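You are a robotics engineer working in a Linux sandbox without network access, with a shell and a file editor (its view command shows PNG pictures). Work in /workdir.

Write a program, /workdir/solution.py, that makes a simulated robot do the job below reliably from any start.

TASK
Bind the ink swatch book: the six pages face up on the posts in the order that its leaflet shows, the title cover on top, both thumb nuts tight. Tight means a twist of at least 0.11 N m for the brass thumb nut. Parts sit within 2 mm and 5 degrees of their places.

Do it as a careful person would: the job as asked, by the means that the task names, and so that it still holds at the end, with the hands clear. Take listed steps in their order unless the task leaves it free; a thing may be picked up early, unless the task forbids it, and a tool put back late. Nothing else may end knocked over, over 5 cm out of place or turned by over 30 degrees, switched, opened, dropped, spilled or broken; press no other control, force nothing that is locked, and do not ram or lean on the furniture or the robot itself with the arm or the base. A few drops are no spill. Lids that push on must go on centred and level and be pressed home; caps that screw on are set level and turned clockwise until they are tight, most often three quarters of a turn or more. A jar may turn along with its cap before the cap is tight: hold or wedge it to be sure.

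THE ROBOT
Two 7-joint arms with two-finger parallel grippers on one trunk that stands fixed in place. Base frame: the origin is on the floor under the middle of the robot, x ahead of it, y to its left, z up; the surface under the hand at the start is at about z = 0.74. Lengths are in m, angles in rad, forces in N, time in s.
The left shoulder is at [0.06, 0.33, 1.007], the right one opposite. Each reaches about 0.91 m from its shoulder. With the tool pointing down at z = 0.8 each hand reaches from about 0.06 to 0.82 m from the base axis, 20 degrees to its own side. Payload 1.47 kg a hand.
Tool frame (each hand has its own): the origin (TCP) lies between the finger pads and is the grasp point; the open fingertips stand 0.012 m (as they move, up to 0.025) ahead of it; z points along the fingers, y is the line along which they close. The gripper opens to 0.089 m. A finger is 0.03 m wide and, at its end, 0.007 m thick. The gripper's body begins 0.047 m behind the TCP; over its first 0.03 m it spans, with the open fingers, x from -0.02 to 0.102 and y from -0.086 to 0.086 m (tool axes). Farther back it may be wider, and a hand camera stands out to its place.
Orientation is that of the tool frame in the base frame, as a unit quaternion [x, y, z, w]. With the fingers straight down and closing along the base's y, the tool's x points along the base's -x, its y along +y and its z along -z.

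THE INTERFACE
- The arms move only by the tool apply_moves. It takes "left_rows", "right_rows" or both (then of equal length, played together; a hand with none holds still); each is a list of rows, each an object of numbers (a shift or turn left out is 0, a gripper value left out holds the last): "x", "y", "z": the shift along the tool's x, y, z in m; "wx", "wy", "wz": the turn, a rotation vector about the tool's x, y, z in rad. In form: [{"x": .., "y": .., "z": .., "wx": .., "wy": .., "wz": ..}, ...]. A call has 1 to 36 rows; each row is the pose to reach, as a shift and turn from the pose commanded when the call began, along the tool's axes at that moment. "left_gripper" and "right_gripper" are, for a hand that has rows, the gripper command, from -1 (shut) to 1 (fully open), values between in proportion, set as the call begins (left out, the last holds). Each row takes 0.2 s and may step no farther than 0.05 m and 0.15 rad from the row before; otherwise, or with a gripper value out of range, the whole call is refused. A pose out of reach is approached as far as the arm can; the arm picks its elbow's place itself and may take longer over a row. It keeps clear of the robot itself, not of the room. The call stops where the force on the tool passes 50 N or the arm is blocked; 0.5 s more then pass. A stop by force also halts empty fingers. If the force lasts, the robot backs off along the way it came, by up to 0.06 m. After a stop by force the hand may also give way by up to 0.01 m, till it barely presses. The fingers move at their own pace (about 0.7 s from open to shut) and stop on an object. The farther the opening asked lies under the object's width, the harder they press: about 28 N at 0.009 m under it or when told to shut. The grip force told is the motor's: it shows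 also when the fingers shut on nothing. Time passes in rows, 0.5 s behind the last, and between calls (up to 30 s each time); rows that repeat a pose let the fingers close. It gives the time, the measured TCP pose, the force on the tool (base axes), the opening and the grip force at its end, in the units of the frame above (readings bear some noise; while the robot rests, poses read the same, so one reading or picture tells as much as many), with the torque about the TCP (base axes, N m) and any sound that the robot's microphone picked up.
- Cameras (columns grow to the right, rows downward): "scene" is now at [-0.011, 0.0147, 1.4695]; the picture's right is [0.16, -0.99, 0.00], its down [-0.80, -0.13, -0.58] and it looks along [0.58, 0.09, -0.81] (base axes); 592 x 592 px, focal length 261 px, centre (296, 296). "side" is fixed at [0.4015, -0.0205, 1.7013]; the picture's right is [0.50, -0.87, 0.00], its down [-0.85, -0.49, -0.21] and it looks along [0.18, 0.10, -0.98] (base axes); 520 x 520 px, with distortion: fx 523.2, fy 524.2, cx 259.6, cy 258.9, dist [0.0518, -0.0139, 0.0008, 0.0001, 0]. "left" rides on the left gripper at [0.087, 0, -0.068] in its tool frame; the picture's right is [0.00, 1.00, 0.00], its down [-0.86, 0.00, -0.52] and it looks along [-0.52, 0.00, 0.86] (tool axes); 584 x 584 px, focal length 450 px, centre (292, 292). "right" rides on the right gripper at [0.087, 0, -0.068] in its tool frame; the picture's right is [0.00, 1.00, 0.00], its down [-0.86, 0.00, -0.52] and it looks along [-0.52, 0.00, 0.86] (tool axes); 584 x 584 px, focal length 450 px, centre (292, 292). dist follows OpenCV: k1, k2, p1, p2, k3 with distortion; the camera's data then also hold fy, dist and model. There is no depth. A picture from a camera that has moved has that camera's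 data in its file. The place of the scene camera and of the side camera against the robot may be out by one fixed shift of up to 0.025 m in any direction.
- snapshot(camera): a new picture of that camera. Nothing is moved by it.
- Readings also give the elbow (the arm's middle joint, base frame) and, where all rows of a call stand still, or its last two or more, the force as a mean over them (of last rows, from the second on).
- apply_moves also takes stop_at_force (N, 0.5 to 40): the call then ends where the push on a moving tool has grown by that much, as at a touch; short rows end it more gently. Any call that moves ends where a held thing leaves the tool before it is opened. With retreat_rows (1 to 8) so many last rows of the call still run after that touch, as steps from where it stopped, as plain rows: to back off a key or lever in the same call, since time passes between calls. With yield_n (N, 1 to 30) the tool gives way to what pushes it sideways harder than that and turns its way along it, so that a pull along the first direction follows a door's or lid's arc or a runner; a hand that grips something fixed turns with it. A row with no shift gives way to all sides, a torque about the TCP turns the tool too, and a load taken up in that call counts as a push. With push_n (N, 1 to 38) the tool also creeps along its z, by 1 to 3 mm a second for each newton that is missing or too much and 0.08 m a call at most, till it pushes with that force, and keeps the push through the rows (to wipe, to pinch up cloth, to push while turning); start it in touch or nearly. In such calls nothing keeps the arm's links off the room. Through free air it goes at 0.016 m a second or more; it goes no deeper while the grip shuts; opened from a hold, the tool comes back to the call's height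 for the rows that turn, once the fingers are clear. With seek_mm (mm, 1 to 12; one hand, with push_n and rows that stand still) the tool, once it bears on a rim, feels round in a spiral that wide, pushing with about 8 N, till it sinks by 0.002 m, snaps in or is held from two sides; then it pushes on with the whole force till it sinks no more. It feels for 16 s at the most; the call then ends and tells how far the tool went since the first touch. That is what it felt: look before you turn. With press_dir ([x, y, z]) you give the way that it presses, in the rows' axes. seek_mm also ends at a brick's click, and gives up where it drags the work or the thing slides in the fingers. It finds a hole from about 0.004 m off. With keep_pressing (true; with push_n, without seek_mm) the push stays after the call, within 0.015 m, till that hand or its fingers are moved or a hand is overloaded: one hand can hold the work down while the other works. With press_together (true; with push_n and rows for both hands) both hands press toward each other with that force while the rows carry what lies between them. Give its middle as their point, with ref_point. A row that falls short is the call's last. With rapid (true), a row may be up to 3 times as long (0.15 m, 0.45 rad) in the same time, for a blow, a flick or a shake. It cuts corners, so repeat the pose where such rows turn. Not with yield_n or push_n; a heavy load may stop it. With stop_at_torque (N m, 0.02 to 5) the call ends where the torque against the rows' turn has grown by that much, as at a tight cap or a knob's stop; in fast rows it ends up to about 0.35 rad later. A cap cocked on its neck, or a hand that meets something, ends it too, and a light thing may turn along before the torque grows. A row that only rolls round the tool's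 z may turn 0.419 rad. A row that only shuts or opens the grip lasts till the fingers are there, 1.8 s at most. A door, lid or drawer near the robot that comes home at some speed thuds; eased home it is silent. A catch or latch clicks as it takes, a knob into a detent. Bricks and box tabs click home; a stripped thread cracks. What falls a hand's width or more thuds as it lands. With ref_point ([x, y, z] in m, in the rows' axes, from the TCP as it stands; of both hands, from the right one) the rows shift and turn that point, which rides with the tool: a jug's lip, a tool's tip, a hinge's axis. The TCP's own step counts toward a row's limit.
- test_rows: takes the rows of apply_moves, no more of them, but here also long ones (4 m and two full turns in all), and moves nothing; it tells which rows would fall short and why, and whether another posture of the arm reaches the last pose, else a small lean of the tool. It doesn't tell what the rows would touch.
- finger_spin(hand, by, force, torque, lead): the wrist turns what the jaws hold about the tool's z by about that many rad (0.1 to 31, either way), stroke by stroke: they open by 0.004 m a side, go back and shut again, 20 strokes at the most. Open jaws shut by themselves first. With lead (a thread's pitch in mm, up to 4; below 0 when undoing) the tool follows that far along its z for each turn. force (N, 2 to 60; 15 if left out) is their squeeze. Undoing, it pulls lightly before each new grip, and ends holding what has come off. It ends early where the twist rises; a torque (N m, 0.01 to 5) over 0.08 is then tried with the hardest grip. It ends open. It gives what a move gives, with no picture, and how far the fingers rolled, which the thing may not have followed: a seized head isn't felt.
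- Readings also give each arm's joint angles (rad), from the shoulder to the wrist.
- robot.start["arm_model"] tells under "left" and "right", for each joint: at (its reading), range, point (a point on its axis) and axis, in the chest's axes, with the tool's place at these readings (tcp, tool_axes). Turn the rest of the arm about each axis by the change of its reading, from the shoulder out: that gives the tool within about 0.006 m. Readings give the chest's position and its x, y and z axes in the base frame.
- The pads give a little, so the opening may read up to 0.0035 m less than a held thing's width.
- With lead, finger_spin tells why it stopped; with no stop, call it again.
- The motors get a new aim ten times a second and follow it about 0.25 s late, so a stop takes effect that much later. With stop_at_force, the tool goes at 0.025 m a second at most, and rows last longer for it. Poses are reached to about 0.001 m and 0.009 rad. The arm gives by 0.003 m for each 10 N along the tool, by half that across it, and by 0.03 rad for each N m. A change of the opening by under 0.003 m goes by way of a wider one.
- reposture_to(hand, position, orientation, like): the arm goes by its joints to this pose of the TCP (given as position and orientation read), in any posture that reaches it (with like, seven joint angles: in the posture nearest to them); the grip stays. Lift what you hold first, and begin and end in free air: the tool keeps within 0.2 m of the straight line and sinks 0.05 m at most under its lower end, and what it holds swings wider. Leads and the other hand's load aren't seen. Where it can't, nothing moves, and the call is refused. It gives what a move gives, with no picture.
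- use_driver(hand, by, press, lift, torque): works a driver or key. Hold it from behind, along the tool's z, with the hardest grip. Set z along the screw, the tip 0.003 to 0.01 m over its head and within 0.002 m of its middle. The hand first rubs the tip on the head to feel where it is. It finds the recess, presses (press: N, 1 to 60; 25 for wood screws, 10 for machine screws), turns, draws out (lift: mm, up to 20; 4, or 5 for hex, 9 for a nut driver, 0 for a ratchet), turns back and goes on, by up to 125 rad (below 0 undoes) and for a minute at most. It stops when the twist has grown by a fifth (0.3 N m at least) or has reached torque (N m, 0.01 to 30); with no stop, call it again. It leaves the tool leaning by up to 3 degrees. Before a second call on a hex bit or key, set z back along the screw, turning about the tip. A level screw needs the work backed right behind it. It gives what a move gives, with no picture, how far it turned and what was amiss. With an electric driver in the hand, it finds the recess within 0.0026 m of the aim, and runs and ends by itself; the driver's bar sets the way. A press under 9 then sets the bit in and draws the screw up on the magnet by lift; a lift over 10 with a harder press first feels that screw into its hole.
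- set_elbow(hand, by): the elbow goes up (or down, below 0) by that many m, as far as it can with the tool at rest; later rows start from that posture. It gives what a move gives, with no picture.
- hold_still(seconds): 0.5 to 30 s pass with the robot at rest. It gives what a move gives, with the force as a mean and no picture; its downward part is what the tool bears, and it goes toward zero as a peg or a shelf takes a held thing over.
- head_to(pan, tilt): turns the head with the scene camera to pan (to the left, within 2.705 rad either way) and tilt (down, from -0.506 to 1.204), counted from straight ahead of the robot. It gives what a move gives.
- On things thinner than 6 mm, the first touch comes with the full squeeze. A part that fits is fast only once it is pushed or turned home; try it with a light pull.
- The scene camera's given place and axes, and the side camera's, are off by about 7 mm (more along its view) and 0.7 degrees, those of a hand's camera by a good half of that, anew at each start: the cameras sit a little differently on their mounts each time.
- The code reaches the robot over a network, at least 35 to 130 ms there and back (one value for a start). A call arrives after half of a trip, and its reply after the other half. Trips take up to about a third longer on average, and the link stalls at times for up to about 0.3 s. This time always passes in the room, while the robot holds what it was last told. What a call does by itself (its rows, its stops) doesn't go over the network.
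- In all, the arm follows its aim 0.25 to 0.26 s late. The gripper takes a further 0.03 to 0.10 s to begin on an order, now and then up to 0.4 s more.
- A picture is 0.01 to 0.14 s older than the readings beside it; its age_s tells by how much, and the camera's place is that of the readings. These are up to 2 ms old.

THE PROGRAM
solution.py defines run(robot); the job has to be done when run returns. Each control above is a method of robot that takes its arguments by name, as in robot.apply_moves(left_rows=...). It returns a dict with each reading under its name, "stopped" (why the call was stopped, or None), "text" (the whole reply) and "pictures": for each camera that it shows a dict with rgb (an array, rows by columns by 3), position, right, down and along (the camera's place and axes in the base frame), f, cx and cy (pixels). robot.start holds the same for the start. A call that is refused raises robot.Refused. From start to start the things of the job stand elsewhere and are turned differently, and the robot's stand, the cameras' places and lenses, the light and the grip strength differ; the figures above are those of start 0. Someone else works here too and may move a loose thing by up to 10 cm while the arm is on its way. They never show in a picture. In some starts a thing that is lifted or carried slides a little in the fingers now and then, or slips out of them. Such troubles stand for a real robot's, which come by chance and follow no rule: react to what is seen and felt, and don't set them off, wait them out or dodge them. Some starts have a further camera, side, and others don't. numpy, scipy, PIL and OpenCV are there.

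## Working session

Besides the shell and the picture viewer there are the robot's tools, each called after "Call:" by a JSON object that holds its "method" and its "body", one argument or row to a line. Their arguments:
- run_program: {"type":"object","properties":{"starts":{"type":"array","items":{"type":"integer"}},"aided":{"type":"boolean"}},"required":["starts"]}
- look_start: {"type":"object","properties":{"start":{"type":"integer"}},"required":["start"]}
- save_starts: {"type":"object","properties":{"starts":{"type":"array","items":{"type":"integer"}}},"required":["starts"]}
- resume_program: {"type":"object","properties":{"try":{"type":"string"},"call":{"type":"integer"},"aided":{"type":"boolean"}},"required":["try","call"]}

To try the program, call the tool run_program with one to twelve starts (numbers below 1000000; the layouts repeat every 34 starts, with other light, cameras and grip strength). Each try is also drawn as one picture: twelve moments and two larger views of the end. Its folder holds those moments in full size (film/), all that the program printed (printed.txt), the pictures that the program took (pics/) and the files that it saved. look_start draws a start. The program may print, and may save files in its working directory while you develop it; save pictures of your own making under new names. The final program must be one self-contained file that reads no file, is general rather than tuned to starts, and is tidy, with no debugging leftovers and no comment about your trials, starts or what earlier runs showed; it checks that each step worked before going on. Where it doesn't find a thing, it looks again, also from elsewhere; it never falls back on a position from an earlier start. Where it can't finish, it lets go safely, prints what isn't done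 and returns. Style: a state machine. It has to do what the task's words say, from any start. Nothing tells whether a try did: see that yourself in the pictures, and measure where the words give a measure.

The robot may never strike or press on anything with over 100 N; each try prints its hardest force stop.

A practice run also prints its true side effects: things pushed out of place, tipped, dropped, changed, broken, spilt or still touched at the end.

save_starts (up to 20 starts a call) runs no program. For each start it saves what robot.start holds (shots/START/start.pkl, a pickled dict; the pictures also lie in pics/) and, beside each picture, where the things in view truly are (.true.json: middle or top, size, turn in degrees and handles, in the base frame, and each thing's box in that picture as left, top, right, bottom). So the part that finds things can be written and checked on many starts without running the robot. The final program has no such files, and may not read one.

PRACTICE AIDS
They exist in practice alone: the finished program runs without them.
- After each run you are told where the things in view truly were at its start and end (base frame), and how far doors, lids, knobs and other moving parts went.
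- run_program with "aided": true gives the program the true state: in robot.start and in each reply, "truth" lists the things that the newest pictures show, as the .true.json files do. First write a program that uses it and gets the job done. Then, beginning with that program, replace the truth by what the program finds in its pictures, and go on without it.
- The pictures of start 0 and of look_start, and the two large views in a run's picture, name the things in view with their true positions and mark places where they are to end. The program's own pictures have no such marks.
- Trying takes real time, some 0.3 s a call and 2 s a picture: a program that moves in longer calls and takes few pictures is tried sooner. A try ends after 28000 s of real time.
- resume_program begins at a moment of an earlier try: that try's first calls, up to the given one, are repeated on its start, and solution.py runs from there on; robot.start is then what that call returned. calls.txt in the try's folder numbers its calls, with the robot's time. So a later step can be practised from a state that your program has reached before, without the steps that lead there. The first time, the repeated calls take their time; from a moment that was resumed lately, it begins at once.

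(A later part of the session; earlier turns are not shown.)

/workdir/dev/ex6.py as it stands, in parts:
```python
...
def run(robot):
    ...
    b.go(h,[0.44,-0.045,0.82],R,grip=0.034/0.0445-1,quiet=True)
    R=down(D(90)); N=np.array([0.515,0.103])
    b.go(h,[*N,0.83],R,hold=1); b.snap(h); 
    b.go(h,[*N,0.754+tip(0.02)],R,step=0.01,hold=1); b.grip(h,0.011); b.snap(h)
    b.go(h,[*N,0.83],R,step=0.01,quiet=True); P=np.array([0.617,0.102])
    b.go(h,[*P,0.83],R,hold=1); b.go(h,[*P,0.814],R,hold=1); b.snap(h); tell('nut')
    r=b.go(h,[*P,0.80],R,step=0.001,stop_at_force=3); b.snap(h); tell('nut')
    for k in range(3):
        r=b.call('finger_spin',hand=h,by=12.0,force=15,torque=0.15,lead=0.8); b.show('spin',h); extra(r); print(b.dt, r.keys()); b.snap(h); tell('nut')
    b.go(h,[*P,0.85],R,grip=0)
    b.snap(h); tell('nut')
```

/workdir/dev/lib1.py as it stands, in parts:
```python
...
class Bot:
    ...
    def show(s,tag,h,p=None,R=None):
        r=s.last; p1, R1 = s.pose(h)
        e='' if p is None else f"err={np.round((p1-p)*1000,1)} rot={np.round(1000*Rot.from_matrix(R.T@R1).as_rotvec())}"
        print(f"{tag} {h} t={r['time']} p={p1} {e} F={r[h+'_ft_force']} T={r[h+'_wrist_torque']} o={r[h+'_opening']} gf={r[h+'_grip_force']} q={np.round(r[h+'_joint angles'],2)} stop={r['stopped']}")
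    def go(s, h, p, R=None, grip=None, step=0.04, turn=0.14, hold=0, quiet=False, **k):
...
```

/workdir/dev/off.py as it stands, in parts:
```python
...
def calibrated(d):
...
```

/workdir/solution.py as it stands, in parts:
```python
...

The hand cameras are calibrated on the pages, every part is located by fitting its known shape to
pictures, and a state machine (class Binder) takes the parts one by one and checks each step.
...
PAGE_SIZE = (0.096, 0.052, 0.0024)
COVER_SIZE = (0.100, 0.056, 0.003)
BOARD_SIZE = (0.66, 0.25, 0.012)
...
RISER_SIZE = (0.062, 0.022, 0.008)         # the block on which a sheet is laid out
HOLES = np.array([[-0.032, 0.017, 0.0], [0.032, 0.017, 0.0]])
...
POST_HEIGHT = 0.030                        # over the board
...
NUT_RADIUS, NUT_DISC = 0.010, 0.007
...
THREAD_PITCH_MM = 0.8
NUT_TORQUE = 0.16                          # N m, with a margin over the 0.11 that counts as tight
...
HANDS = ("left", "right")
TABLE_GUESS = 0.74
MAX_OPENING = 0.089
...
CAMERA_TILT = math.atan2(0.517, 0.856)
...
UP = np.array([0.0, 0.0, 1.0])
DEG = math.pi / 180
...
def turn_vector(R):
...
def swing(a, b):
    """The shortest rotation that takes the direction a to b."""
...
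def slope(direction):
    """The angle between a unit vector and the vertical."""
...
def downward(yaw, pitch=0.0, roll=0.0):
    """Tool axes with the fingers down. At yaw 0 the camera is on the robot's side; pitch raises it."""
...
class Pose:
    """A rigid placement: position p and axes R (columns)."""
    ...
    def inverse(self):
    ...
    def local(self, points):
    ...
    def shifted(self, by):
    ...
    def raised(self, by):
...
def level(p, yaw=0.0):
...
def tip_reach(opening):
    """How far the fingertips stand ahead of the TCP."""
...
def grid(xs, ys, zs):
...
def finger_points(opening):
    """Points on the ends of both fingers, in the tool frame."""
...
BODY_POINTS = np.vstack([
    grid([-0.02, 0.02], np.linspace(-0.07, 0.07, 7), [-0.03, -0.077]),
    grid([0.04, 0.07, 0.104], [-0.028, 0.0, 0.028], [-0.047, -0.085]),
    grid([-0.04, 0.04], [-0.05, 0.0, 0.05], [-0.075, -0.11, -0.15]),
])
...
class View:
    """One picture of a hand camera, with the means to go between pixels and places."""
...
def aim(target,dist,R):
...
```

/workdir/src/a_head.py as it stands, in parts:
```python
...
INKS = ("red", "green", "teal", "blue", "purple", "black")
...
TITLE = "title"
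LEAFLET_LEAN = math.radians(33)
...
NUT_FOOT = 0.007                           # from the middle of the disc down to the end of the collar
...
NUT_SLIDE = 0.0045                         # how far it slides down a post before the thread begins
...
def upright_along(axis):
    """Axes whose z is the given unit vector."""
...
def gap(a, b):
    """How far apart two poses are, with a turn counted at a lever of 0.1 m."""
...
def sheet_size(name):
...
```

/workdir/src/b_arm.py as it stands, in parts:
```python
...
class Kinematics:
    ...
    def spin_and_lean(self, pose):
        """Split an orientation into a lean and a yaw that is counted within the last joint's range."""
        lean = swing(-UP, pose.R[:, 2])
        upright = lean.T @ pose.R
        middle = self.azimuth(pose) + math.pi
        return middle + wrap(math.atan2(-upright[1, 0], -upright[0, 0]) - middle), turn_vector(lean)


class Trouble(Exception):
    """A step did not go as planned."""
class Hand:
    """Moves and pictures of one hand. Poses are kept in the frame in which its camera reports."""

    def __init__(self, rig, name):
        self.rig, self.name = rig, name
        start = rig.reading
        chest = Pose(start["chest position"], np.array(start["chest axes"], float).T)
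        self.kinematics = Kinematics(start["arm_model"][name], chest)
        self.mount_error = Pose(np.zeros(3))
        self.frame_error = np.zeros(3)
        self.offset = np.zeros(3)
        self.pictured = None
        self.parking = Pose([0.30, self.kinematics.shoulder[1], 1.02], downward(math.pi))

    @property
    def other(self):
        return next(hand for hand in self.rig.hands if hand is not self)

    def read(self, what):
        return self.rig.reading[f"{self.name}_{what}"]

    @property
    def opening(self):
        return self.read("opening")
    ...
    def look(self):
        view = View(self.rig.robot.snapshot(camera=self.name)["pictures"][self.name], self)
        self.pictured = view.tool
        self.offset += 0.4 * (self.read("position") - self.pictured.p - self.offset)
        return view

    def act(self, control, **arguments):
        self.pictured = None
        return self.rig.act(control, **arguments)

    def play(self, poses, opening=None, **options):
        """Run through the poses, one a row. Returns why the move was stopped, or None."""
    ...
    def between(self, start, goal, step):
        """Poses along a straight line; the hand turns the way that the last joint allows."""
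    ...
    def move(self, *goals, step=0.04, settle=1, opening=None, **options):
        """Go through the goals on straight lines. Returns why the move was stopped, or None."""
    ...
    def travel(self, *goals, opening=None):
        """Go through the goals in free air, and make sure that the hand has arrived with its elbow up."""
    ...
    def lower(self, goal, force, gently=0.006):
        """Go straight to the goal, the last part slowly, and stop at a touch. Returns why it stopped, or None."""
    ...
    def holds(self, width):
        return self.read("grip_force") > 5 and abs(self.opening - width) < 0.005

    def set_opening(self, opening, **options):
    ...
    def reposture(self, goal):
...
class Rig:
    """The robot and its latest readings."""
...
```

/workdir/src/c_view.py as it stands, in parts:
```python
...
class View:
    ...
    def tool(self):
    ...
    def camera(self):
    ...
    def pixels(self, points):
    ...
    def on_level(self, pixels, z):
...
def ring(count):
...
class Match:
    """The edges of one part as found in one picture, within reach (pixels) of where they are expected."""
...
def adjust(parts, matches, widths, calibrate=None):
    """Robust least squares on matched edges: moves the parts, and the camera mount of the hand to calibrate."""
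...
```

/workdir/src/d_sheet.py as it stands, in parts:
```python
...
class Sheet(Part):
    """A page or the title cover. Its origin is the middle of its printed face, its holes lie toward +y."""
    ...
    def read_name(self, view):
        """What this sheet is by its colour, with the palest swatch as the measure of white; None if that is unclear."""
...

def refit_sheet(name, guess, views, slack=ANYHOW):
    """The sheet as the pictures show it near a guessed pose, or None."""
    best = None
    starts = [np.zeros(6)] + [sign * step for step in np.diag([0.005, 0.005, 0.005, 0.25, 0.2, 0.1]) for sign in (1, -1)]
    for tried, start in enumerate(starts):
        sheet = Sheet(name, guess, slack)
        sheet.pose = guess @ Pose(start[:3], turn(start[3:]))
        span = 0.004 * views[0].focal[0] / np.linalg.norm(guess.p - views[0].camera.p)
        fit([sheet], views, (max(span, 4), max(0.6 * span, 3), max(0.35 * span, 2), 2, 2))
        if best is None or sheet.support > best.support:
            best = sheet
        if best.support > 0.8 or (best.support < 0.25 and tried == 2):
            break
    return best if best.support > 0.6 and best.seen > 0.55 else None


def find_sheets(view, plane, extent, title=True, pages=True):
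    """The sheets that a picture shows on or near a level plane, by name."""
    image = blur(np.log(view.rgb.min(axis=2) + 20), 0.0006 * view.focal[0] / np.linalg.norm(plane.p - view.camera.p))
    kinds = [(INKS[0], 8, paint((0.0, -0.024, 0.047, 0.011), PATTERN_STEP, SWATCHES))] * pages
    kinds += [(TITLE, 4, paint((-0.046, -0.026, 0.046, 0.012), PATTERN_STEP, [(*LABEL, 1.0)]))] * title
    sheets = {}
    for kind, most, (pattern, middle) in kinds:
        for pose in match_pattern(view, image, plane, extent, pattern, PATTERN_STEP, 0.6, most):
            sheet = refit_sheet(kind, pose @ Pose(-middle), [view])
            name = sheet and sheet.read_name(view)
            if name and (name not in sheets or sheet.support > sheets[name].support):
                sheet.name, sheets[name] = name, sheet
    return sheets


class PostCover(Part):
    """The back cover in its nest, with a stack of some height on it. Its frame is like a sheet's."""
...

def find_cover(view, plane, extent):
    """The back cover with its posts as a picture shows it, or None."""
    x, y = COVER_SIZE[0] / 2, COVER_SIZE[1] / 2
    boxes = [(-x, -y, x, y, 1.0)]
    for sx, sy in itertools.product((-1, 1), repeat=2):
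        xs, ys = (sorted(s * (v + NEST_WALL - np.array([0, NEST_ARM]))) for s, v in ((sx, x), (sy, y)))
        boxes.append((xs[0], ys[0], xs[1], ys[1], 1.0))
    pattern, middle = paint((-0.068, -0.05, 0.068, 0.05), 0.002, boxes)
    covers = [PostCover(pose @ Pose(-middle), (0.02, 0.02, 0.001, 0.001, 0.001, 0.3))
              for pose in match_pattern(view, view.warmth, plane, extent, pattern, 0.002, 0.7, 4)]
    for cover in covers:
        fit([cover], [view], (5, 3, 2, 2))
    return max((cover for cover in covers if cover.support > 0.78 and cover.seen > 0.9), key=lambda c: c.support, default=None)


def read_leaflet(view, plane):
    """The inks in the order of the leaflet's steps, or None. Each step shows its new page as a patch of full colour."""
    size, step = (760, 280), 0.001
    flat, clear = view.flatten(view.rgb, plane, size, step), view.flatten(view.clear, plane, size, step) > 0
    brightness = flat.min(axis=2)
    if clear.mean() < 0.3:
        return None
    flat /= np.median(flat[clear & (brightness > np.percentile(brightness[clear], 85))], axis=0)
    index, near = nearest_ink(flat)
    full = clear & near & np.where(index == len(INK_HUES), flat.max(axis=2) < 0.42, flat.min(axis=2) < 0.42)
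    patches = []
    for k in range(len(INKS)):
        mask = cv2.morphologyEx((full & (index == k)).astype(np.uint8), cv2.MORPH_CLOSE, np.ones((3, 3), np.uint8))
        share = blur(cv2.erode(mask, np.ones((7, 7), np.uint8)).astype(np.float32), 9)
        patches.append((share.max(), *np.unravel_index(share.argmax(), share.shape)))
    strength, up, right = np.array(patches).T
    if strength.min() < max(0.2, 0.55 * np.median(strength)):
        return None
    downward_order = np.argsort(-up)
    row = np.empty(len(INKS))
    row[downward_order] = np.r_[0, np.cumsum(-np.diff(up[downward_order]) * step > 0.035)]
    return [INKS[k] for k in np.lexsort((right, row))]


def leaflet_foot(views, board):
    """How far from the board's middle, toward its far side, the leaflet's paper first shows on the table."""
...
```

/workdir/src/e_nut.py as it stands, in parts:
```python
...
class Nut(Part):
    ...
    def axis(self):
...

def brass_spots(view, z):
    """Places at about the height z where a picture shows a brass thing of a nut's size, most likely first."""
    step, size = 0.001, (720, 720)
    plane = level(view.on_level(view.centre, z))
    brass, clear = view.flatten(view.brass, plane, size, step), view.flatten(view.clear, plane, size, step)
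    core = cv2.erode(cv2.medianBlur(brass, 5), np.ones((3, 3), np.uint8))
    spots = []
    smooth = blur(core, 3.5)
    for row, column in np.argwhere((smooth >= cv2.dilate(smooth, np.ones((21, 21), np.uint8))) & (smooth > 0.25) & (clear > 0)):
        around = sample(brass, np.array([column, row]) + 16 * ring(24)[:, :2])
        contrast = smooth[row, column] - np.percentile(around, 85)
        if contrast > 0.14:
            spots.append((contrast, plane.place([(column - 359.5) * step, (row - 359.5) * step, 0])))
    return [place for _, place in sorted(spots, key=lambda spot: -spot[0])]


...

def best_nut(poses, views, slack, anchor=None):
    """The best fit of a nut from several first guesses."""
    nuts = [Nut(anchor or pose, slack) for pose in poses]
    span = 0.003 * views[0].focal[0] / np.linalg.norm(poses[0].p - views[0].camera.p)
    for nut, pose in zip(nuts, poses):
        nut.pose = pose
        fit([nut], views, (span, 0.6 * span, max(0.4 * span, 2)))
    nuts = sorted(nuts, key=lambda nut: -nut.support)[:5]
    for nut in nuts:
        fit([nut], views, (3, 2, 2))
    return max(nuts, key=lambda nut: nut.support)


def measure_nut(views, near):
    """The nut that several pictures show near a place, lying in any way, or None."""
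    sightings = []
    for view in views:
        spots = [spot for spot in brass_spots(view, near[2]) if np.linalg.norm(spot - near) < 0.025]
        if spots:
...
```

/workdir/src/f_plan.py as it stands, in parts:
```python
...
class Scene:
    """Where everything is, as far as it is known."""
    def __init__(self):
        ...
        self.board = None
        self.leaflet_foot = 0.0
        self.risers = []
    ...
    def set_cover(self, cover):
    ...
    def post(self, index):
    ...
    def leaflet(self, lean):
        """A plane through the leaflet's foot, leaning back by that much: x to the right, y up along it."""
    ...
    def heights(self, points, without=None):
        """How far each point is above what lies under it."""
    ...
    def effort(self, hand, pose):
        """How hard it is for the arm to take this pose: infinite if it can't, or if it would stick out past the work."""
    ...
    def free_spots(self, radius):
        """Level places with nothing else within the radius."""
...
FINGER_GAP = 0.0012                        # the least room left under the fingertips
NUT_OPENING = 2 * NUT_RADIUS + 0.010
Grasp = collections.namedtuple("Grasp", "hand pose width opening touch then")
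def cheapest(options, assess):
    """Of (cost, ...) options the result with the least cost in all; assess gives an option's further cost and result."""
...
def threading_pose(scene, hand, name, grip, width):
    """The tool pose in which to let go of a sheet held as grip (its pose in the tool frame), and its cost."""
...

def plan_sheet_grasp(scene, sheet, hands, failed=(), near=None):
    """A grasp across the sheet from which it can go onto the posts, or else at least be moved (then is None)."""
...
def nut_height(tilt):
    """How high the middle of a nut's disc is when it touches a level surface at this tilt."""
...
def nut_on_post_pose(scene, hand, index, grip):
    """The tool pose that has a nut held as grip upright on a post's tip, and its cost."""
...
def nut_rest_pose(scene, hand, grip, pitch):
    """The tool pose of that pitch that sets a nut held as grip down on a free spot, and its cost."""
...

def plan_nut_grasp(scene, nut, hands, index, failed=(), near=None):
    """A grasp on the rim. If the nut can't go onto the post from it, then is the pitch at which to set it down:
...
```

```bash
cd /workdir; cat >> src/f_plan.py <<'E'


def spinning_pose(scene, hand, middle):
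    """The tool pose, as upright as the arm allows, that has the fingers round a nut with this middle, and its cost."""
    azimuth = hand.kinematics.azimuth(Pose(middle, downward(0)))
    for lean in np.arange(0, 10) * DEG:
        R = downward(azimuth + math.pi, -lean)
        pose = Pose(middle - R[:, 2] * (tip_reach(2 * NUT_RADIUS) - SPIN_DEPTH), R)
        cost = scene.effort(hand, pose)
        if cost < math.inf:
            return cost + lean / DEG, pose
    return math.inf, None


def sheet_rest_pose(scene, hand, name, grip, width):
    """The tool pose in which to lay a sheet held as grip on an empty riser, or else on a free spot; None if there is none."""
    size = sheet_size(name)
    underside = grid(np.linspace(-0.55, 0.55, 9) * size[0], np.linspace(-0.55, 0.55, 5) * size[1], [-size[2]])

    def assess(place):
        pose = place @ grip.inverse()
        if scene.heights(place.place(underside)).min() < -0.001:
            return math.inf, None
        lift = max(0.001, FINGER_GAP - scene.room(pose, (width, width + 0.012)))
        return scene.effort(hand, pose.raised(lift)) + 100 * lift, pose.raised(lift)

    places = [(0, riser) for riser in scene.risers] + [(1, level(spot, scene.board.yaw)) for spot in scene.free_spots(0.065)[::3]]
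    return cheapest([(cost + 2 * np.linalg.norm(place.p - scene.cover.pose.p), place @ level(UP * size[2], yaw))
                     for cost, place in places for yaw in (0, math.pi)], assess)


def viewpoint(scene, hands, target, distance, yaw, pitch):
    """A hand and a tool pose, near this yaw and pitch, whose camera looks at the target; None if there is none."""
    def assess(hand, pose):
        if scene.room(pose, (MAX_OPENING, hand.opening)) < 0.012:
            return math.inf, None
        return scene.effort(hand, pose), (hand, pose)

    return cheapest([(0.6 * rank + 0.02 * abs(more_yaw) + 0.03 * abs(more_pitch) + 0.03 * abs(roll), hand,
                      aim(target, distance, downward(yaw + more_yaw * DEG, pitch + more_pitch * DEG, roll * DEG)))
                     for (rank, hand), more_yaw, more_pitch, roll in itertools.product(
                         enumerate(hands), (0, 20, -20, 40, -40), (0, -15, 15, -30), (0, 15, -15, 30, -30))], assess)


def route(scene, hand, goal, openings, load):
    """Corners of a way to the goal that passes over everything, also with a load (points in the tool frame)."""
    start = hand.pose
    if np.linalg.norm(goal.p[:2] - start.p[:2]) < 0.008 and np.linalg.norm(turn_vector(start.R.T @ goal.R)) < 0.1:
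        return [goal]
    points = np.vstack([finger_points(opening) for opening in openings] + [BODY_POINTS, load])
    hang = max(-(points @ pose.R[2]).min() for pose in [start] + hand.between(start, goal, 1.0))
    height = scene.post_top + NUT_FOOT * any(scene.on_post) + TRAVEL_GAP + hang
    best = -math.inf, None
    for back, higher in itertools.product((0, 0.05, 0.1, 0.15), (0, 0.04)):
        corners = [Pose([*pose.p[:2], max(pose.p[2], height + higher)], pose.R) for pose in (start, goal)]
        if back:
            corners[1:1] = [corner.shifted(-back * scene.board.R[:, 1]) for corner in corners]
        poses = [pose for a, b in zip(corners, corners[1:]) for pose in hand.between(a, b, 0.03)]
        room = min(scene.heights(pose.place(points)).min() for pose in poses)
        best = max(best, (room, corners), key=lambda item: item[0])
        if room > 0.8 * TRAVEL_GAP:
            break
    corners = best[1] + [goal]
    return [b for a, b in zip([start] + corners, corners) if gap(a, b) > 0.002] or [goal]
E
python3 - <<'E'
p='/workdir/src/f_plan.py'; s=open(p).read()
s=s.replace('''NUT_OPENING = 2''','''SPIN_DEPTH = 0.0048                        # how far they reach below the middle of a nut that they turn
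TRAVEL_GAP = 0.012
NUT_OPENING = 2''')
open(p,'w').write(s)
E
cat > src/g_work.py <<'E'


# ---------------------------------------------------------------- getting about and looking
OVERVIEW_SPOTS = ((0.6, 0.22), (0.6, -0.22), (0.6, 0.0), (0.75, 0.2), (0.75, -0.2), (0.45, 0.3), (0.45, -0.3), (0.42, 0.0))
OVERVIEW_DISTANCE = 0.47
CALIBRATION_VIEWS = ((90, 0, 0), (90, -28, 2), (180, -15, 1), (270, 0, 2), (270, -28, 0))       # yaw, pitch, which page
NO_LOAD = np.zeros((0, 3))


class Worker:
    """Takes the hands about over the table and keeps the scene up to date from their pictures."""

    def __init__(self, robot):
        self.rig = Rig(robot)
        self.scene = Scene()
        self.hand = self.rig.hands[0]

    @property
    def hands(self):
        return [self.hand, self.hand.other]

    def go(self, goal, opening=None, load=NO_LOAD):
        """Take the working hand to a pose."""
        openings = (round(self.hand.opening, 3), round(opening or self.hand.opening, 3))
        corners = route(self.scene, self.hand, goal, openings, load) if self.scene.cover else [goal]
        if opening is not None and len(corners) > 1 and self.hand.pose.p[2] < corners[0].p[2] - 0.01:
            self.hand.travel(corners.pop(0))
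        self.hand.travel(*corners, opening=opening)

    def park(self):
        if gap(self.hand.pose, self.hand.parking) > 0.02:
            self.go(self.hand.parking)

    def use(self, hand):
        """Make this hand the working one, with the other out of its way."""
        if hand is not self.hand:
            self.park()
            self.hand = hand

    def look_at(self, target, distance, yaw, pitch=0.0, hands=None):
        """A picture of a place, from about that yaw and pitch of the tool; None if no hand gets there."""
        found = viewpoint(self.scene, hands or self.hands, target, distance, yaw, pitch)
        if found is None:
            return None
        self.use(found[0])
        self.go(found[1], MAX_OPENING)
        return self.hand.look()

    def looks_at(self, target, distance, angles, hands=None):
        """Pictures of a place, taken one by one as they are asked for; angles are yaws and pitches in degrees."""
        for yaw, pitch in angles:
            view = self.look_at(target, distance, yaw * DEG, pitch * DEG, hands)
            if view:
                yield view

    def overviews(self, near=None):
        """Pictures from high over the table, taken one by one as they are asked for."""
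        for x, y in sorted(OVERVIEW_SPOTS, key=lambda spot: 0 if near is None else np.linalg.norm(near[:2] - spot) + abs(spot[0] - 0.6)):
            self.use(min(self.hands, key=lambda hand: abs(hand.parking.p[1] - y)))
            self.go(aim(np.array([x, y, TABLE_GUESS]), OVERVIEW_DISTANCE, downward(math.pi, -CAMERA_TILT)), MAX_OPENING)
            yield self.hand.look()

    def sheets_in(self, view):
        z = self.scene.board.p[2] + RISER_SIZE[2] if self.scene.cover else TABLE_GUESS + BOARD_SIZE[2] + RISER_SIZE[2]
        middle = view.on_level(view.centre, z)
        sheets = find_sheets(view, level(middle), 1.6 * np.linalg.norm(middle - view.camera.p))
        return {name: sheet for name, sheet in sheets.items() if name not in self.scene.bound}

    def note_nuts(self, view):
        """Add to the scene what looks like a loose nut in a picture from above."""
        scene = self.scene
        for spot in brass_spots(view, scene.board.p[2] + NUT_DISC / 2):
            known = [nut.pose.p for nut in scene.nuts] + [view.on_level(view.pixels(scene.post(k)), spot[2]) for k in (0, 1)]
            x, y, _ = scene.board.local(spot)
            if y < scene.leaflet_foot and abs(x) < BOARD_SIZE[0] / 2 + 0.2 and min(np.linalg.norm((spot - p)[:2]) for p in known) > 0.02:
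                scene.nuts.append(Nut(Pose(spot)))

    def calibrate(self):
        """Fit the working hand's camera mount to pictures of the pages nearest to it. Returns them, or None."""
        hand = self.hand
        pages = sorted((sheet for sheet in self.scene.sheets.values() if sheet.name != TITLE),
                       key=lambda sheet: -sheet.pose.p[1] * hand.parking.p[1])[:3]
        pages.sort(key=lambda sheet: sheet.pose.p[1])
        views = [view for yaw, pitch, k in CALIBRATION_VIEWS
                 for view in self.looks_at(pages[k % len(pages)].pose.p, 0.22, [(yaw, pitch)], [hand])]
        sheets, matches = {}, []
        for view in reversed(views):
            for name, seen in self.sheets_in(view).items():
                sheet = sheets.setdefault(name, Sheet(name, seen.pose))
                if gap(seen.pose, sheet.pose) < 0.025:
                    matches.append(Match(seen, view, 2))
                    matches[-1].part = sheet
        if len({match.view for match in matches}) < 4:
            return None
        before, parts = hand.mount_error, list(sheets.values())
        adjust(parts, matches, (40, 20, 10, 5, 3, 2, 1), hand)
        for reach in (3, 2, 2):
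            matches = [Match(match.part, match.view, reach) for match in matches]
            adjust(parts, matches, (reach, 0.5 * reach, 0.3 * reach), hand)
        if np.median([part.support for part in parts]) < 0.8 or gap(hand.mount_error, Pose(np.zeros(3))) > 0.02:
            hand.mount_error = before
            return None
        return sheets

    def measure_cover(self, slack):
        """The back cover and its posts as close pictures of the working hand show them, or None."""
        scene, views = self.scene, []
        away = 270 if self.hand.parking.p[1] > 0 else 90
        for view in self.looks_at(scene.cover.pose.raised(scene.stack).p, 0.19, [(away, 0), (180, -5), (-away, 0), (away, -25)], [self.hand]):
            views.append(view)
            if len(views) > 1:
                first = None if scene.stack else find_cover(views[0], scene.cover.pose, 0.2)
                cover = PostCover((first or scene.cover).pose, slack, scene.stack)
                fit([cover], views, (5, 3, 2, 2))
                if cover.support > 0.65:
                    return cover
        return None

    def measure_loose_nut(self, near):
        """The nut near a place, with its pose settled on what it lies on where it is flat; None if there is none."""
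        views, nut = [], None
        for view in self.looks_at(near, 0.17, [(60, 0), (180, 0), (300, 0), (120, -25), (240, -25)]):
            spots = brass_spots(view, near[2])
            if not views and not any(np.linalg.norm(spot - near) < 0.03 for spot in spots):
                return None
            views.append(view)
            nut = measure_nut(views, near) if len(views) > 2 else None
            if nut:
                break
        if nut and abs(nut.axis[2]) > math.cos(9 * DEG):
            up = UP * np.sign(nut.axis[2])
            excess = self.scene.heights(nut.pose.p) - nut_height(slope(up))
            nut.pose = Pose(nut.pose.p - UP * excess * (abs(excess) < 0.0015), upright_along(up))
        return nut

    def nut_on_post(self, index, views):
        """The nut that these pictures show on a post, at whatever height, or None."""
        tip = self.scene.post(index)
        lowest = self.scene.stack - POST_HEIGHT + NUT_FOOT
        nut = best_nut([Pose(tip + UP * z) for z in np.arange(lowest, NUT_FOOT + 0.001, 0.002)], views,
                       (0.0001, 0.0001, 0.02, 0.01, 0.01, 0.01), Pose(tip))
        return nut if nut.support > 0.45 else None
E
cat > src/h_binder.py <<'E'


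# ---------------------------------------------------------------- the job
State = enum.Enum("State", "STAND_BY SURVEY READ_LEAFLET CALIBRATE CHOOSE "
                           "FIND_SHEET PICK_SHEET THREAD_SHEET LAY_SHEET_DOWN CHECK_SHEET PRESS_SHEET "
                           "FIND_NUT PICK_NUT LAY_NUT_DOWN SET_NUT TIGHTEN INSPECT RECOVER GIVE_UP CLEAR")
MOST_TRIES = 14                            # of one state for one part
HOVER = 0.035
SQUEEZE = 0.012                            # how much less than a thing's width the fingers are told to close to


class Binder(Worker):
    """The state machine. Each state is the method of its name, and returns the state that follows."""

    def __init__(self, robot):
        super().__init__(robot)
        self.order = None                  # the names of the sheets, from the bottom up
        self.calibrated = []
        self.tight = [False, False]
        self.job = None                    # the name of the sheet, or the index of the post, that is being worked on
        self.nut = None                    # the loose nut that is meant for that post
        self.grip = None                   # the pose of the held thing in the tool frame
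        self.width = None
        self.failed = []                   # tool poses of grasps that did not hold
        self.tries = collections.Counter()
        self.trouble = None

    def run(self):
        state = State.STAND_BY
        while state:
            state = self.step(state)

    def step(self, state):
        self.tries[state, self.job] += 1
        if self.tries[state, self.job] > MOST_TRIES:
            self.trouble = f"{state.name} was tried too often" + (f" (last: {self.trouble})" if self.trouble else "")
            state = State.GIVE_UP
        try:
            return getattr(self, state.name.lower())()
        except (Trouble, self.rig.robot.Refused) as trouble:
            self.trouble = str(trouble)
            return None if state is State.GIVE_UP else State.RECOVER

    # ------------------------------------------------------------ getting to know the table
    def stand_by(self):
        for hand in self.rig.hands:
            hand.reposture(hand.parking)
        return State.SURVEY

    def survey(self):
        scene, views, covers = self.scene, [], []
        for view in self.overviews():
            views.append(view)
            scene.sheets.update(self.sheets_in(view))
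            if scene.sheets:
                z = np.median([sheet.pose.p[2] for sheet in scene.sheets.values()]) - PAGE_SIZE[2] - RISER_SIZE[2] + COVER_SIZE[2]
                covers += filter(None, [find_cover(view, level(view.on_level(view.centre, z)), 0.75)])
            if len(views) > 1 and covers and len(scene.sheets) > len(INKS):
                break
        if not covers or len(scene.sheets) < 3:
            raise Trouble("the kit is not to be seen")
        scene.set_cover(max(covers, key=lambda cover: cover.support))
        scene.leaflet_foot = leaflet_foot(views, scene.board)
        for view in views:
            self.note_nuts(view)
        return State.CHOOSE

    def read_leaflet(self):
        plane = self.scene.leaflet(LEAFLET_LEAN) @ Pose([0, 0.18, 0])
        for yaw, hand in itertools.product((30, 50, 15), self.hands):
            side = np.sign(hand.parking.p[1])
            pose = aim(plane.place([0, 0.045, 0]), 0.58, downward(side * yaw * DEG, 15 * DEG, side * 30 * DEG))
            if self.scene.effort(hand, pose) < math.inf:
                self.use(hand)
                self.go(pose, MAX_OPENING)
                inks = read_leaflet(hand.look(), plane)
                if inks:
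                    self.order = inks + [TITLE]
                    return State.CHOOSE
        raise Trouble("the leaflet can't be read")

    def calibrate_hand(self):
        scene = self.scene
        self.use(next(hand for hand in self.hands if hand not in self.calibrated))
        sheets = self.calibrate()
        cover = sheets and self.measure_cover(ON_A_LEVEL)
        if not cover:
            raise Trouble("the camera can't be calibrated")
        shift = scene.cover.pose.p - cover.pose.p if self.calibrated else np.zeros(3)
        if not self.calibrated:
            scene.set_cover(cover)
        self.hand.shift_frame(shift)
        for name, sheet in sheets.items():
            scene.sheets[name] = Sheet(name, sheet.pose.shifted(shift))
        self.calibrated.append(self.hand)
        scene.place_risers()
        return State.CHOOSE

    def choose(self):
        scene, self.failed = self.scene, []
        if self.order is None:
            return State.READ_LEAFLET
        if len(self.calibrated) < len(self.hands):
            return State.CALIBRATE
        if len(scene.bound) < len(self.order):
            self.job = self.order[len(scene.bound)]
            return State.PICK_SHEET if self.job in scene.sheets else State.FIND_SHEET
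        if all(self.tight):
            return State.INSPECT
        self.job = self.tight.index(False)
        return State.TIGHTEN if scene.on_post[self.job] else State.FIND_NUT

    # ------------------------------------------------------------ the sheets
    def find_sheet(self):
        scene = self.scene
        last = scene.sheets.pop(self.job, None)
        near = (last or scene.cover).pose.p
        angles = [(180, -25), (90, -25), (270, -25)]
        for view in itertools.chain(self.looks_at(near, 0.27, angles[:1]), self.looks_at(near, 0.22, angles[1:]), self.overviews(near)):
            scene.sheets.update(self.sheets_in(view))
            if self.job in scene.sheets:
                return State.CHECK_SHEET if scene.threaded(scene.sheets[self.job]) else State.PICK_SHEET
        raise Trouble(f"the {self.job} sheet is not to be seen")

    def pick_sheet(self):
        scene, name = self.scene, self.job
        grasp = plan_sheet_grasp(scene, scene.sheets[name], self.hands, self.failed)
        if grasp is None:
            self.trouble = f"the {name} sheet can't be grasped where it lies"
            return State.FIND_SHEET
        self.use(grasp.hand)
        hand = self.hand
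        self.go(grasp.pose.raised(HOVER), grasp.opening)
        view = hand.look()
        sheet = refit_sheet(name, scene.sheets[name].pose, [view])
        if sheet is None or sheet.read_name(view) not in (name, None):
            return State.FIND_SHEET
        scene.sheets[name] = sheet
        first, grasp = grasp, plan_sheet_grasp(scene, sheet, [hand], self.failed, grasp.pose)
        if grasp is None or gap(grasp.pose, first.pose) > 0.02:
            return State.PICK_SHEET
        if not self.close_on(grasp):
            return State.FIND_SHEET
        self.grip = hand.pose.inverse() @ scene.sheets.pop(name).pose
        hand.travel(hand.pose.raised(0.03))
        self.see_held_sheet()
        return State.THREAD_SHEET

    def close_on(self, grasp):
        """Go down to a grasp and close the fingers. Returns whether they hold a thing of the right width."""
        hand = self.hand
        hand.travel(grasp.pose.raised(HOVER / 2), opening=grasp.opening if abs(grasp.opening - hand.opening) > 0.003 else None)
        hand.lower(grasp.pose.raised(-0.003 * grasp.touch), 2.5 if grasp.touch else 4, 0.008)
        if hand.pose.p[2] < grasp.pose.p[2] + 0.004:
            hand.set_opening(grasp.width - SQUEEZE)
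            if hand.holds(grasp.width):
                self.width = grasp.width
                return True
            hand.set_opening(grasp.opening)
        self.failed.append(grasp.pose)
        hand.travel(hand.pose.raised(HOVER))
        return False

    def see_held_sheet(self):
        """Take a picture and bring the grip up to date. Returns the sheet's pose."""
        view = self.hand.look()
        sheet = refit_sheet(self.job, view.tool @ self.grip, [view]) if self.hand.holds(self.width) else None
        if sheet is None:
            raise Trouble(f"the {self.job} sheet is not seen in the hand")
        self.grip = view.tool.inverse() @ sheet.pose
        return sheet.pose

    def sheet_load(self):
        x, y, z = sheet_size(self.job)
        return self.grip.place(grid(np.linspace(-x / 2, x / 2, 5), [-y / 2, y / 2], [-z]))

    def thread_sheet(self):
        scene, hand, name = self.scene, self.hand, self.job
        holes = HOLES - UP * sheet_size(name)[2]
        posts = np.array([scene.post(0), scene.post(1)])
        aside = 0.0009 * ring(4)[self.tries[State.THREAD_SHEET, name] % 4] * (self.tries[State.THREAD_SHEET, name] % 6 > 2)
        for over in (TRAVEL_GAP, 0.003, 0.003, 0.003, 0.003):
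            seat = threading_pose(scene, hand, name, self.grip, self.width)[1]
            if seat is None:
                return State.LAY_SHEET_DOWN
            above = seat.raised(scene.post_top + over - (seat @ self.grip).place(holes)[:, 2].min())
            self.go(above.shifted(aside), load=self.sheet_load())
            miss = self.see_held_sheet().place(holes) - posts - aside
            if over < TRAVEL_GAP and np.linalg.norm(miss[:, :2], axis=1).max() < 0.0008:
                break
        seat = threading_pose(scene, hand, name, self.grip, self.width)[1] or seat
        stopped = hand.lower(seat.shifted(aside), 3.5, 0.02)
        if not hand.holds(self.width):
            raise Trouble(stopped)
        if stopped and (hand.pose @ self.grip).place(holes)[:, 2].max() > scene.post_top - 0.003:
            hand.travel(hand.pose.raised(TRAVEL_GAP))
            self.see_held_sheet()
            return State.THREAD_SHEET
        self.let_go()
        return State.CHECK_SHEET

    def let_go(self):
        """Open the fingers, note where the held thing now is, and rise."""
        hand = self.hand
        self.note_held_thing()
        hand.set_opening(self.width + SQUEEZE)
        hand.travel(hand.pose.raised(HOVER))

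    def note_held_thing(self):
        """Hand the held thing back to the scene, at the place under the hand."""
        pose, self.grip = self.hand.pose @ self.grip, None
        if self.job in self.order:
            self.scene.sheets[self.job] = Sheet(self.job, pose.raised(sheet_size(self.job)[2] - self.scene.heights(pose.p)))
        else:
            self.nut = Nut(pose.raised(NUT_FOOT - self.scene.heights(pose.p)))
            self.scene.nuts.append(self.nut)

    def lay_sheet_down(self):
        pose = sheet_rest_pose(self.scene, self.hand, self.job, self.grip, self.width)
        if pose is None:
            pose = self.hand.pose.raised(-self.scene.heights(self.hand.pose.place(self.sheet_load())).min())
        self.go(pose.raised(0.015), load=self.sheet_load())
        self.hand.lower(pose, 3)
        self.let_go()
        return State.FIND_SHEET

    def check_sheet(self):
        scene, name = self.scene, self.job
        seat = scene.seat(name)
        here = [self.hand.look()] if np.linalg.norm(self.hand.pose.p - seat.p) < 0.09 else []
        for view in itertools.chain(here, self.looks_at(seat.p, 0.17, [(90, -10), (270, -10)])):
            sheet = refit_sheet(name, seat, [view])
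            if sheet:
                break
        if sheet is None or not scene.threaded(sheet):
            return State.FIND_SHEET
        scene.sheets[name] = sheet
        if (sheet.pose.place(HOLES) - seat.place(HOLES))[:, 2].max() > 0.0013 or sheet.pose.tilt > 2.5 * DEG:
            return State.PRESS_SHEET
        scene.bound.append(scene.sheets.pop(name).name)
        return State.CHOOSE

    def press_sheet(self):
        """Push a sheet that hangs on the posts down with the shut fingers, between the posts."""
        scene = self.scene
        spot = scene.seat(self.job).place(HOLES.mean(axis=0) * 0.8)
        options = [(0.6 * rank + abs(pitch) / 20, hand, downward(scene.cover.pose.yaw + yaw * DEG, pitch * DEG))
                   for (rank, hand), yaw, pitch in itertools.product(enumerate(self.hands), (90, 270), (0, -10, -20))]

        def assess(hand, R):
            pose = Pose(spot - R[:, 2] * tip_reach(0), R)
            return scene.effort(hand, pose), (hand, pose)
        hand, pose = cheapest(options, assess)
        self.use(hand)
        self.go(pose.raised(POST_HEIGHT + 0.005), 0.0)
        hand.lower(pose.raised(-0.002), 6)
        hand.travel(pose.raised(POST_HEIGHT + 0.07))
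        return State.CHECK_SHEET

    # ------------------------------------------------------------ the nuts
    def find_nut(self):
        scene = self.scene
        searches = itertools.chain(self.looks_at(self.nut.pose.p, 0.3, [(180, -25)]) if self.nut else [],
                                   self.overviews(self.nut and self.nut.pose.p))
        while True:
            for guess in sorted(scene.nuts, key=lambda nut: (nut is not self.nut, np.linalg.norm(nut.pose.p - scene.post(self.job)))):
                nut = self.measure_loose_nut(guess.pose.p)
                scene.nuts.remove(guess)
                if nut and np.linalg.norm((nut.pose.p - scene.post(self.job))[:2]) < 0.002:
                    scene.on_post[self.job], self.nut = nut, None
                    return State.TIGHTEN
                if nut:
                    scene.nuts.append(nut)
                    self.nut = nut
                    return State.PICK_NUT
                if guess is self.nut:
                    break
            view = next(searches, None)
            if view is None:
                raise Trouble("no loose nut is to be seen")
            self.note_nuts(view)

    def pick_nut(self):
        scene, nut = self.scene, self.nut
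        grasp = plan_nut_grasp(scene, nut, self.hands, self.job, self.failed)
        if grasp is None:
            self.trouble = "a nut can't be grasped where it lies"
            return State.FIND_NUT
        self.use(grasp.hand)
        hand = self.hand
        if self.tries[State.PICK_NUT, self.job] == 1 or self.posts_seen_by is not hand:
            scene.set_cover(self.measure_cover((0.0003, 0.0003, 0.0001, 1e-4, 1e-4, 0.01)) or scene.cover)
            self.posts_seen_by = hand
        self.go(grasp.pose.raised(HOVER), grasp.opening)
        seen = best_nut([nut.pose], [hand.look()], (0.005, 0.005, 0.00005, 0.01, 0.01, 0.01))
        if seen.support < 0.5:
            return State.FIND_NUT
        if not self.close_on(grasp._replace(pose=grasp.pose.shifted(seen.pose.p - nut.pose.p))):
            return State.FIND_NUT
        view = hand.look()
        held = best_nut([seen.pose], [view], (0.002, 0.002, 0.0001, 0.02, 0.02, 0.02))
        self.grip = view.tool.inverse() @ (held if held.support > 0.5 else seen).pose
        self.rest_pitch = grasp.then
        scene.nuts.remove(nut)
        hand.travel(hand.pose.raised(0.03))
        return State.SET_NUT if grasp.then is None else State.LAY_NUT_DOWN

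    def see_held_nut(self):
        """Take a picture and bring the grip up to date. Returns the nut's pose."""
        view = self.hand.look()
        last = view.tool @ self.grip
        nut = best_nut([last], [view], (0.0003, 0.0003, 0.0003, 0.03, 0.03, 0.03))
        if nut.support < 0.6 or gap(nut.pose, last) > 0.004:
            starts = [last.shifted(view.tool.R @ [x, 0, z]) for x in (-0.003, 0, 0.003) for z in (0, 0.002, 0.004)]
            nut = best_nut(starts, [view], (0.001, 0.001, 0.003, 0.1, 0.1, 0.1), last)
        if nut.support < 0.4 or not self.hand.holds(self.width):
            raise Trouble("the nut is not seen in the hand")
        self.grip = view.tool.inverse() @ nut.pose
        return nut.pose

    def nut_load(self):
        return self.grip.p + 1.1 * NUT_RADIUS * np.vstack([np.eye(3), -np.eye(3)])

    def lay_nut_down(self):
        pose = nut_rest_pose(self.scene, self.hand, self.grip, self.rest_pitch)[1]
        if pose is None:
            pose = self.hand.pose.raised(-self.scene.heights(self.hand.pose.place(self.nut_load())).min())
        self.go(pose.raised(0.015), load=self.nut_load())
        self.hand.lower(pose.raised(-0.004), 2.5, 0.012)
        self.let_go()
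        return State.FIND_NUT

    def set_nut(self):
        scene, hand, index = self.scene, self.hand, self.job
        tip = scene.post(index)
        pose = nut_on_post_pose(scene, hand, index, self.grip)[1]
        if pose is None:
            return State.LAY_NUT_DOWN
        for over in (TRAVEL_GAP, 0.003, 0.003, 0.003, 0.003):
            R = swing(pose.R @ self.grip.R[:, 2], UP) @ pose.R
            pose = Pose(tip + UP * NUT_FOOT - R @ self.grip.p, R)
            self.go(pose.raised(over), load=self.nut_load())
            miss = self.see_held_nut().place(-UP * NUT_FOOT) - tip
            if over < TRAVEL_GAP and np.linalg.norm(miss[:2]) < 0.0005:
                break

        def sunk():
            return tip[2] + NUT_FOOT - (hand.pose @ self.grip).p[2]
        hand.lower(pose.raised(-NUT_SLIDE - 0.002), 3, 0.02)
        if sunk() < 0.6 * NUT_SLIDE:
            hand.play([hand.pose] * 3, push_n=8, seek_mm=3, press_dir=(-hand.pose.R[2]).tolist())
        self.see_held_nut()
        if sunk() < 0.6 * NUT_SLIDE:
            hand.travel(hand.pose.raised(TRAVEL_GAP))
            return State.SET_NUT
        self.let_go()
        scene.nuts.remove(self.nut)
        scene.on_post[index] = Nut(Pose(tip + UP * (NUT_FOOT - NUT_SLIDE)))
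        return State.TIGHTEN

    def tighten(self):
        scene, index = self.scene, self.job
        middle = scene.on_post[index].pose.p
        self.use(min(self.hands, key=lambda hand: spinning_pose(scene, hand, middle)[0] + 0.5 * (hand is not self.hand)))
        hand, pose = self.hand, spinning_pose(scene, self.hand, middle)[1]
        if pose is None:
            raise Trouble("the post is out of reach")
        self.go(pose.raised(0.02), NUT_OPENING)
        nut = self.nut_on_post(index, [hand.look()])
        if nut is None:
            self.nut, scene.on_post[index] = scene.on_post[index], None
            scene.nuts.append(self.nut)
            return State.FIND_NUT
        scene.on_post[index] = nut
        left = nut.pose.p[2] - NUT_FOOT - scene.cover.pose.p[2] - scene.stack
        if hand.lower(pose.raised(nut.pose.p[2] - middle[2]), 4):
            raise Trouble("the fingers don't get round the nut")
        reply = hand.act("finger_spin", hand=hand.name, by=20.0 if left > 0.0035 else 31.0, force=15, torque=NUT_TORQUE, lead=THREAD_PITCH_MM)
        hand.travel(hand.pose.raised(0.02))
        self.tight[index] = "twist" in reply["text"]
        self.nut = None
        return State.CHOOSE

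    # ------------------------------------------------------------ the end
    def inspect(self):
        scene = self.scene
        views = list(self.looks_at(scene.cover.pose.raised(scene.stack).p, 0.19, [(90, 0), (180, 0), (270, 0)]))
        for index in (0, 1):
            nut = self.nut_on_post(index, views)
        return State.CLEAR

    def recover(self):
        hand = self.hand
        if self.grip is not None and hand.holds(self.width):
            hand.move(hand.pose.raised(0.02))
            return State.THREAD_SHEET if self.job in self.order else State.SET_NUT if self.rest_pitch is None else State.LAY_NUT_DOWN
        if self.grip is not None:
            self.note_held_thing()
        elif hand.read("grip_force") > 5:
            hand.set_opening(hand.opening + SQUEEZE)
        if hand.pose.p[2] < hand.parking.p[2]:
            hand.move(hand.pose.raised(0.04))
        if self.scene.cover is None:
            return State.STAND_BY
        if self.order and self.job in self.order[len(self.scene.bound):]:
            return State.FIND_SHEET
        return State.CHOOSE

    def give_up(self):
        print("Not done:", self.trouble)
        if self.grip is not None:
            self.lay_sheet_down() if self.job in self.order else self.lay_nut_down()
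        self.park()

    def clear(self):
        self.park()


def run(robot):
    Binder(robot).run()
E
python3 - <<'E'
p='/workdir/src/h_binder.py'; s=open(p).read()
s=s.replace("READ_LEAFLET CALIBRATE CHOOSE","READ_LEAFLET CALIBRATE_HAND CHOOSE").replace("return State.CALIBRATE\n","return State.CALIBRATE_HAND\n")
s=s.replace("        self.width = None\n","        self.width = None\n        self.rest_pitch = None             # the tool's pitch at which the held nut is to be laid down\n        self.posts_seen_by = None\n")
open(p,'w').write(s)
p='/workdir/src/b_arm.py'; s=open(p).read()
s=s.replace('''    def act(self, control, **arguments):
        self.pictured = None
''','''    def shift_frame(self, by):
        self.frame_error, self.offset, self.pictured = self.frame_error + by, self.offset - by, None

    def act(self, control, **arguments):
        self.pictured = None
''')
open(p,'w').write(s)
p='/workdir/src/f_plan.py'; s=open(p).read()
s=s.replace('''    @property
    def stack(self):''','''    def place_risers(self):
        """Put a riser under each sheet that lies level at a riser's height."""
        top = self.board.p[2] + RISER_SIZE[2]
        self.risers = [level([*sheet.pose.p[:2], top], sheet.pose.yaw) for sheet in self.sheets.values()
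                       if abs(sheet.pose.p[2] - sheet.size[2] - top) < 0.005 and sheet.pose.tilt < 5 * DEG]

    def threaded(self, sheet):
        """Whether the posts go through both holes of a sheet."""
        off = sheet.pose.place(HOLES) - [self.post(0), self.post(1)]
        return np.linalg.norm(off[:, :2], axis=1).max() < 0.0022 and off[:, 2].max() < 0

    @property
    def stack(self):''')
open(p,'w').write(s)
p='/workdir/src/g_work.py'; s=open(p).read()
s=s.replace("round(opening or self.hand.opening, 3))","round(self.hand.opening if opening is None else opening, 3))")
open(p,'w').write(s)
E
cat > dev/z_dev.py <<'E'


# ================= development logging (not part of the final program)
import time as _time, traceback as _tb, json as _json, pickle as _pickle
_LOG = open("log.txt", "a", buffering=1)
_S = dict(n=0, truth=[], b=None, t0=_time.time())
np.set_printoptions(precision=1, suppress=True, linewidth=200)
def _log(*a): print(*a, file=_LOG)
def _d(P):
    if P is None: return 'None'
    y = math.atan2(-P.R[0, 1], P.R[1, 1])
    return f"{P.p*1e3} y{y/DEG:.0f} p{-math.asin(np.clip(P.R[2,0],-1,1))/DEG:.0f} r{math.asin(np.clip(P.R[2,1],-1,1))/DEG:.0f}"
def _t(P): return f"{P.p*1e3} yaw{P.yaw/DEG:.1f} tilt{P.tilt/DEG:.1f}"
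def _truth(key):
    return ' '.join(f"T{np.array(t['centre'])*1e3} yaw{t.get('yaw')} tilt{t.get('tilt')}" for t in _S['truth'] if key in t['name'])
_act = Rig.act
def _act2(self, control, **k):
    r = _act(self, control, **k); _S['n'] += 1
    h = k.get('hand') or ('left' if 'left_rows' in k else 'right')
    H = self.hands[HANDS.index(h)]
    extra = {a: b for a, b in k.items() if not a.endswith('rows') and a not in ('hand', 'position', 'orientation', 'like')}
    _log(f"    c{_S['n']} t{r['time']:.0f} {control[:6]} {h[0]} n{len(k.get(h+'_rows',[]))} {_d(H.pose)} o{H.opening*1e3:.1f} g{H.read('grip_force'):.0f} F{np.array(H.read('ft_force'))} el{np.array(H.read('elbow'))*100}",
         ' '.join(f"{a[-7:]}={np.round(b,2)}" for a, b in extra.items()), 'STOP ' + r['stopped'][:150] if r['stopped'] else '')
    if control == 'finger_spin' or 'seek_mm' in k or 'stop_at_torque' in k:
        _log('      >>', ' | '.join(l for l in r['text'].split('\n') if not l.startswith(('left_', 'right_', 'time', 'chest', 'head'))), H.read('wrist_torque'), {a: r[a] for a in r if not a.startswith(('left_', 'right_', 'time', 'chest', 'head','text','pictures','truth','arm_'))})
    return r
Rig.act = _act2
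_vi = View.__init__
def _vi2(self, picture, hand):
    _vi(self, picture, hand); _S['pic'] = _S.get('pic', 0) + 1; self.k = _S['pic']
    cv2.imwrite(f"v{self.k:03d}.png", np.asarray(picture['rgb'])[..., ::-1])
    meta = {a: b for a, b in picture.items() if a != 'rgb'}
    _pickle.dump(dict(meta=meta, hand=hand.name, opening=hand.opening, mp=hand.mount_error.p, mR=hand.mount_error.R, fe=hand.frame_error, truth=_S['truth']), open(f"v{self.k:03d}.pkl", 'wb'))
View.__init__ = _vi2
_look = Hand.look
def _look2(self):
    v = _look(self); _S['n'] += 1
    _log(f"    c{_S['n']} LOOK v{v.k} {self.name[0]} {_d(v.tool)}")
    return v
Hand.look = _look2
def _wrap(name, show):
    f = globals()[name]
    def g(*a, **k):
        t = _time.time(); r = f(*a, **k)
        if _S.get('depth', 0) == 0 or name not in ('refit_sheet', 'best_nut'): _log(f"      {name} {_time.time()-t:.1f}s:", show(r, *a) if r is not None else None)
        return r
    globals()[name] = g
def _deep(name):
    f = globals()[name]
    def g(*a, **k):
        _S['depth'] = 1
        try: return f(*a, **k)
        finally: _S['depth'] = 0
    globals()[name] = g
_deep('find_sheets'); _deep('measure_nut')
_wrap('refit_sheet', lambda r, *a: f"{r.name} {_t(r.pose)} s{r.support:.2f}/{r.seen:.2f} {_truth(r.name)}")
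_wrap('find_sheets', lambda r, *a: '; '.join(f"{n} {_t(s.pose)} s{s.support:.2f}" for n, s in r.items()))
_wrap('find_cover', lambda r, *a: f"{_t(r.pose)} s{r.support:.2f}")
_wrap('read_leaflet', lambda r, *a: r)
_wrap('leaflet_foot', lambda r, *a: r)
_wrap('brass_spots', lambda r, *a: [p[:2] * 1e3 for p in r[:6]])
for _n in ('best_nut', 'measure_nut'): _wrap(_n, lambda r, *a: f"{r.pose.p*1e3} tilt{r.pose.tilt/DEG:.1f} az{math.atan2(r.axis[1],r.axis[0])/DEG:.0f} s{r.support:.2f}/{r.seen:.2f} {_truth('nut')}")
for _n in ('plan_sheet_grasp', 'plan_nut_grasp'): _wrap(_n, lambda r, *a: f"{r.hand.name} {_d(r.pose)} open{r.opening*1e3:.0f} touch{r.touch} then {_d(r.then) if isinstance(r.then,Pose) else r.then and round(r.then/DEG)}")
def _method(name, show):
    f = getattr(Binder, name)
    def g(self, *a, **k):
        r = f(self, *a, **k); _log(f"      {name}:", show(self, r) if r is not None else None); return r
    setattr(Binder, name, g)
_method('calibrate', lambda b, r: f"mount {b.hand.mount_error.p*1e3} {turn_vector(b.hand.mount_error.R)/DEG} " + '; '.join(f"{n} {_t(s.pose)} s{s.support:.2f}" for n, s in r.items()))
_method('measure_cover', lambda b, r: f"{_t(r.pose)} s{r.support:.2f} {_truth('post')}")
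_method('see_held_sheet', lambda b, r: f"grip {b.grip.p*1e3}")
_method('see_held_nut', lambda b, r: f"grip {b.grip.p*1e3} axis {b.grip.R[:,2]*100}")
_step = Binder.step
def _step2(self, state):
    _log(f"{state.name} {self.job} t{self.rig.reading['time']:.0f} c{_S['n']} real{_time.time()-_S['t0']:.0f}" + (f" !! {self.trouble}" if state.name in ('RECOVER', 'GIVE_UP') else ''))
    sc = self.scene
    _pickle.dump(dict(cover=sc.cover and (sc.cover.pose.p, sc.cover.pose.R), foot=sc.leaflet_foot, risers=[(r.p, r.R) for r in sc.risers], sheets={n: (s.pose.p, s.pose.R) for n, s in sc.sheets.items()},
                      bound=sc.bound, nuts=[(n.pose.p, n.pose.R) for n in sc.nuts], on_post=[n and (n.pose.p, n.pose.R) for n in sc.on_post], job=self.job, state=state.name,
                      hands={h.name: (h.mount_error.p, h.mount_error.R, h.frame_error, h.offset) for h in self.rig.hands}, hand=self.hand.name, order=self.order, tight=self.tight,
                      grip=self.grip and (self.grip.p, self.grip.R), width=self.width), open(f"s{_S['n']:03d}.pkl", 'wb'))
    return _step(self, state)
Binder.step = _step2
class _Robot:
    def __init__(s, r): s._r = r
    def __getattr__(s, n):
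        f = getattr(s._r, n)
        if n != 'snapshot': return f
        def g(**k):
            r = f(**k); _S['truth'] = r.get('truth') or []; return r
        return g
def run(robot):
    b = Binder(_Robot(robot))
    try: b.run()
    except Exception: _log(_tb.format_exc()); print('CRASH', _tb.format_exc()[-300:])
    _log(f"END t{b.rig.reading['time']:.0f} real{_time.time()-_S['t0']:.0f}")
E
cat > dev/build.sh <<'E'
#!/bin/bash
cd /workdir
if [ "$1" = final ]; then cat src/[a-z]_*.py > solution.py; else cat src/[a-z]_*.py dev/z_dev.py $1 > solution.py; fi
python3 -m py_compile solution.py && python3 -m pyflakes solution.py 2>/dev/null | head; rm -rf __pycache__; wc solution.py
E
chmod +x dev/build.sh; dev/build.sh
```

```text
 1910 10923 94539 solution.py
```

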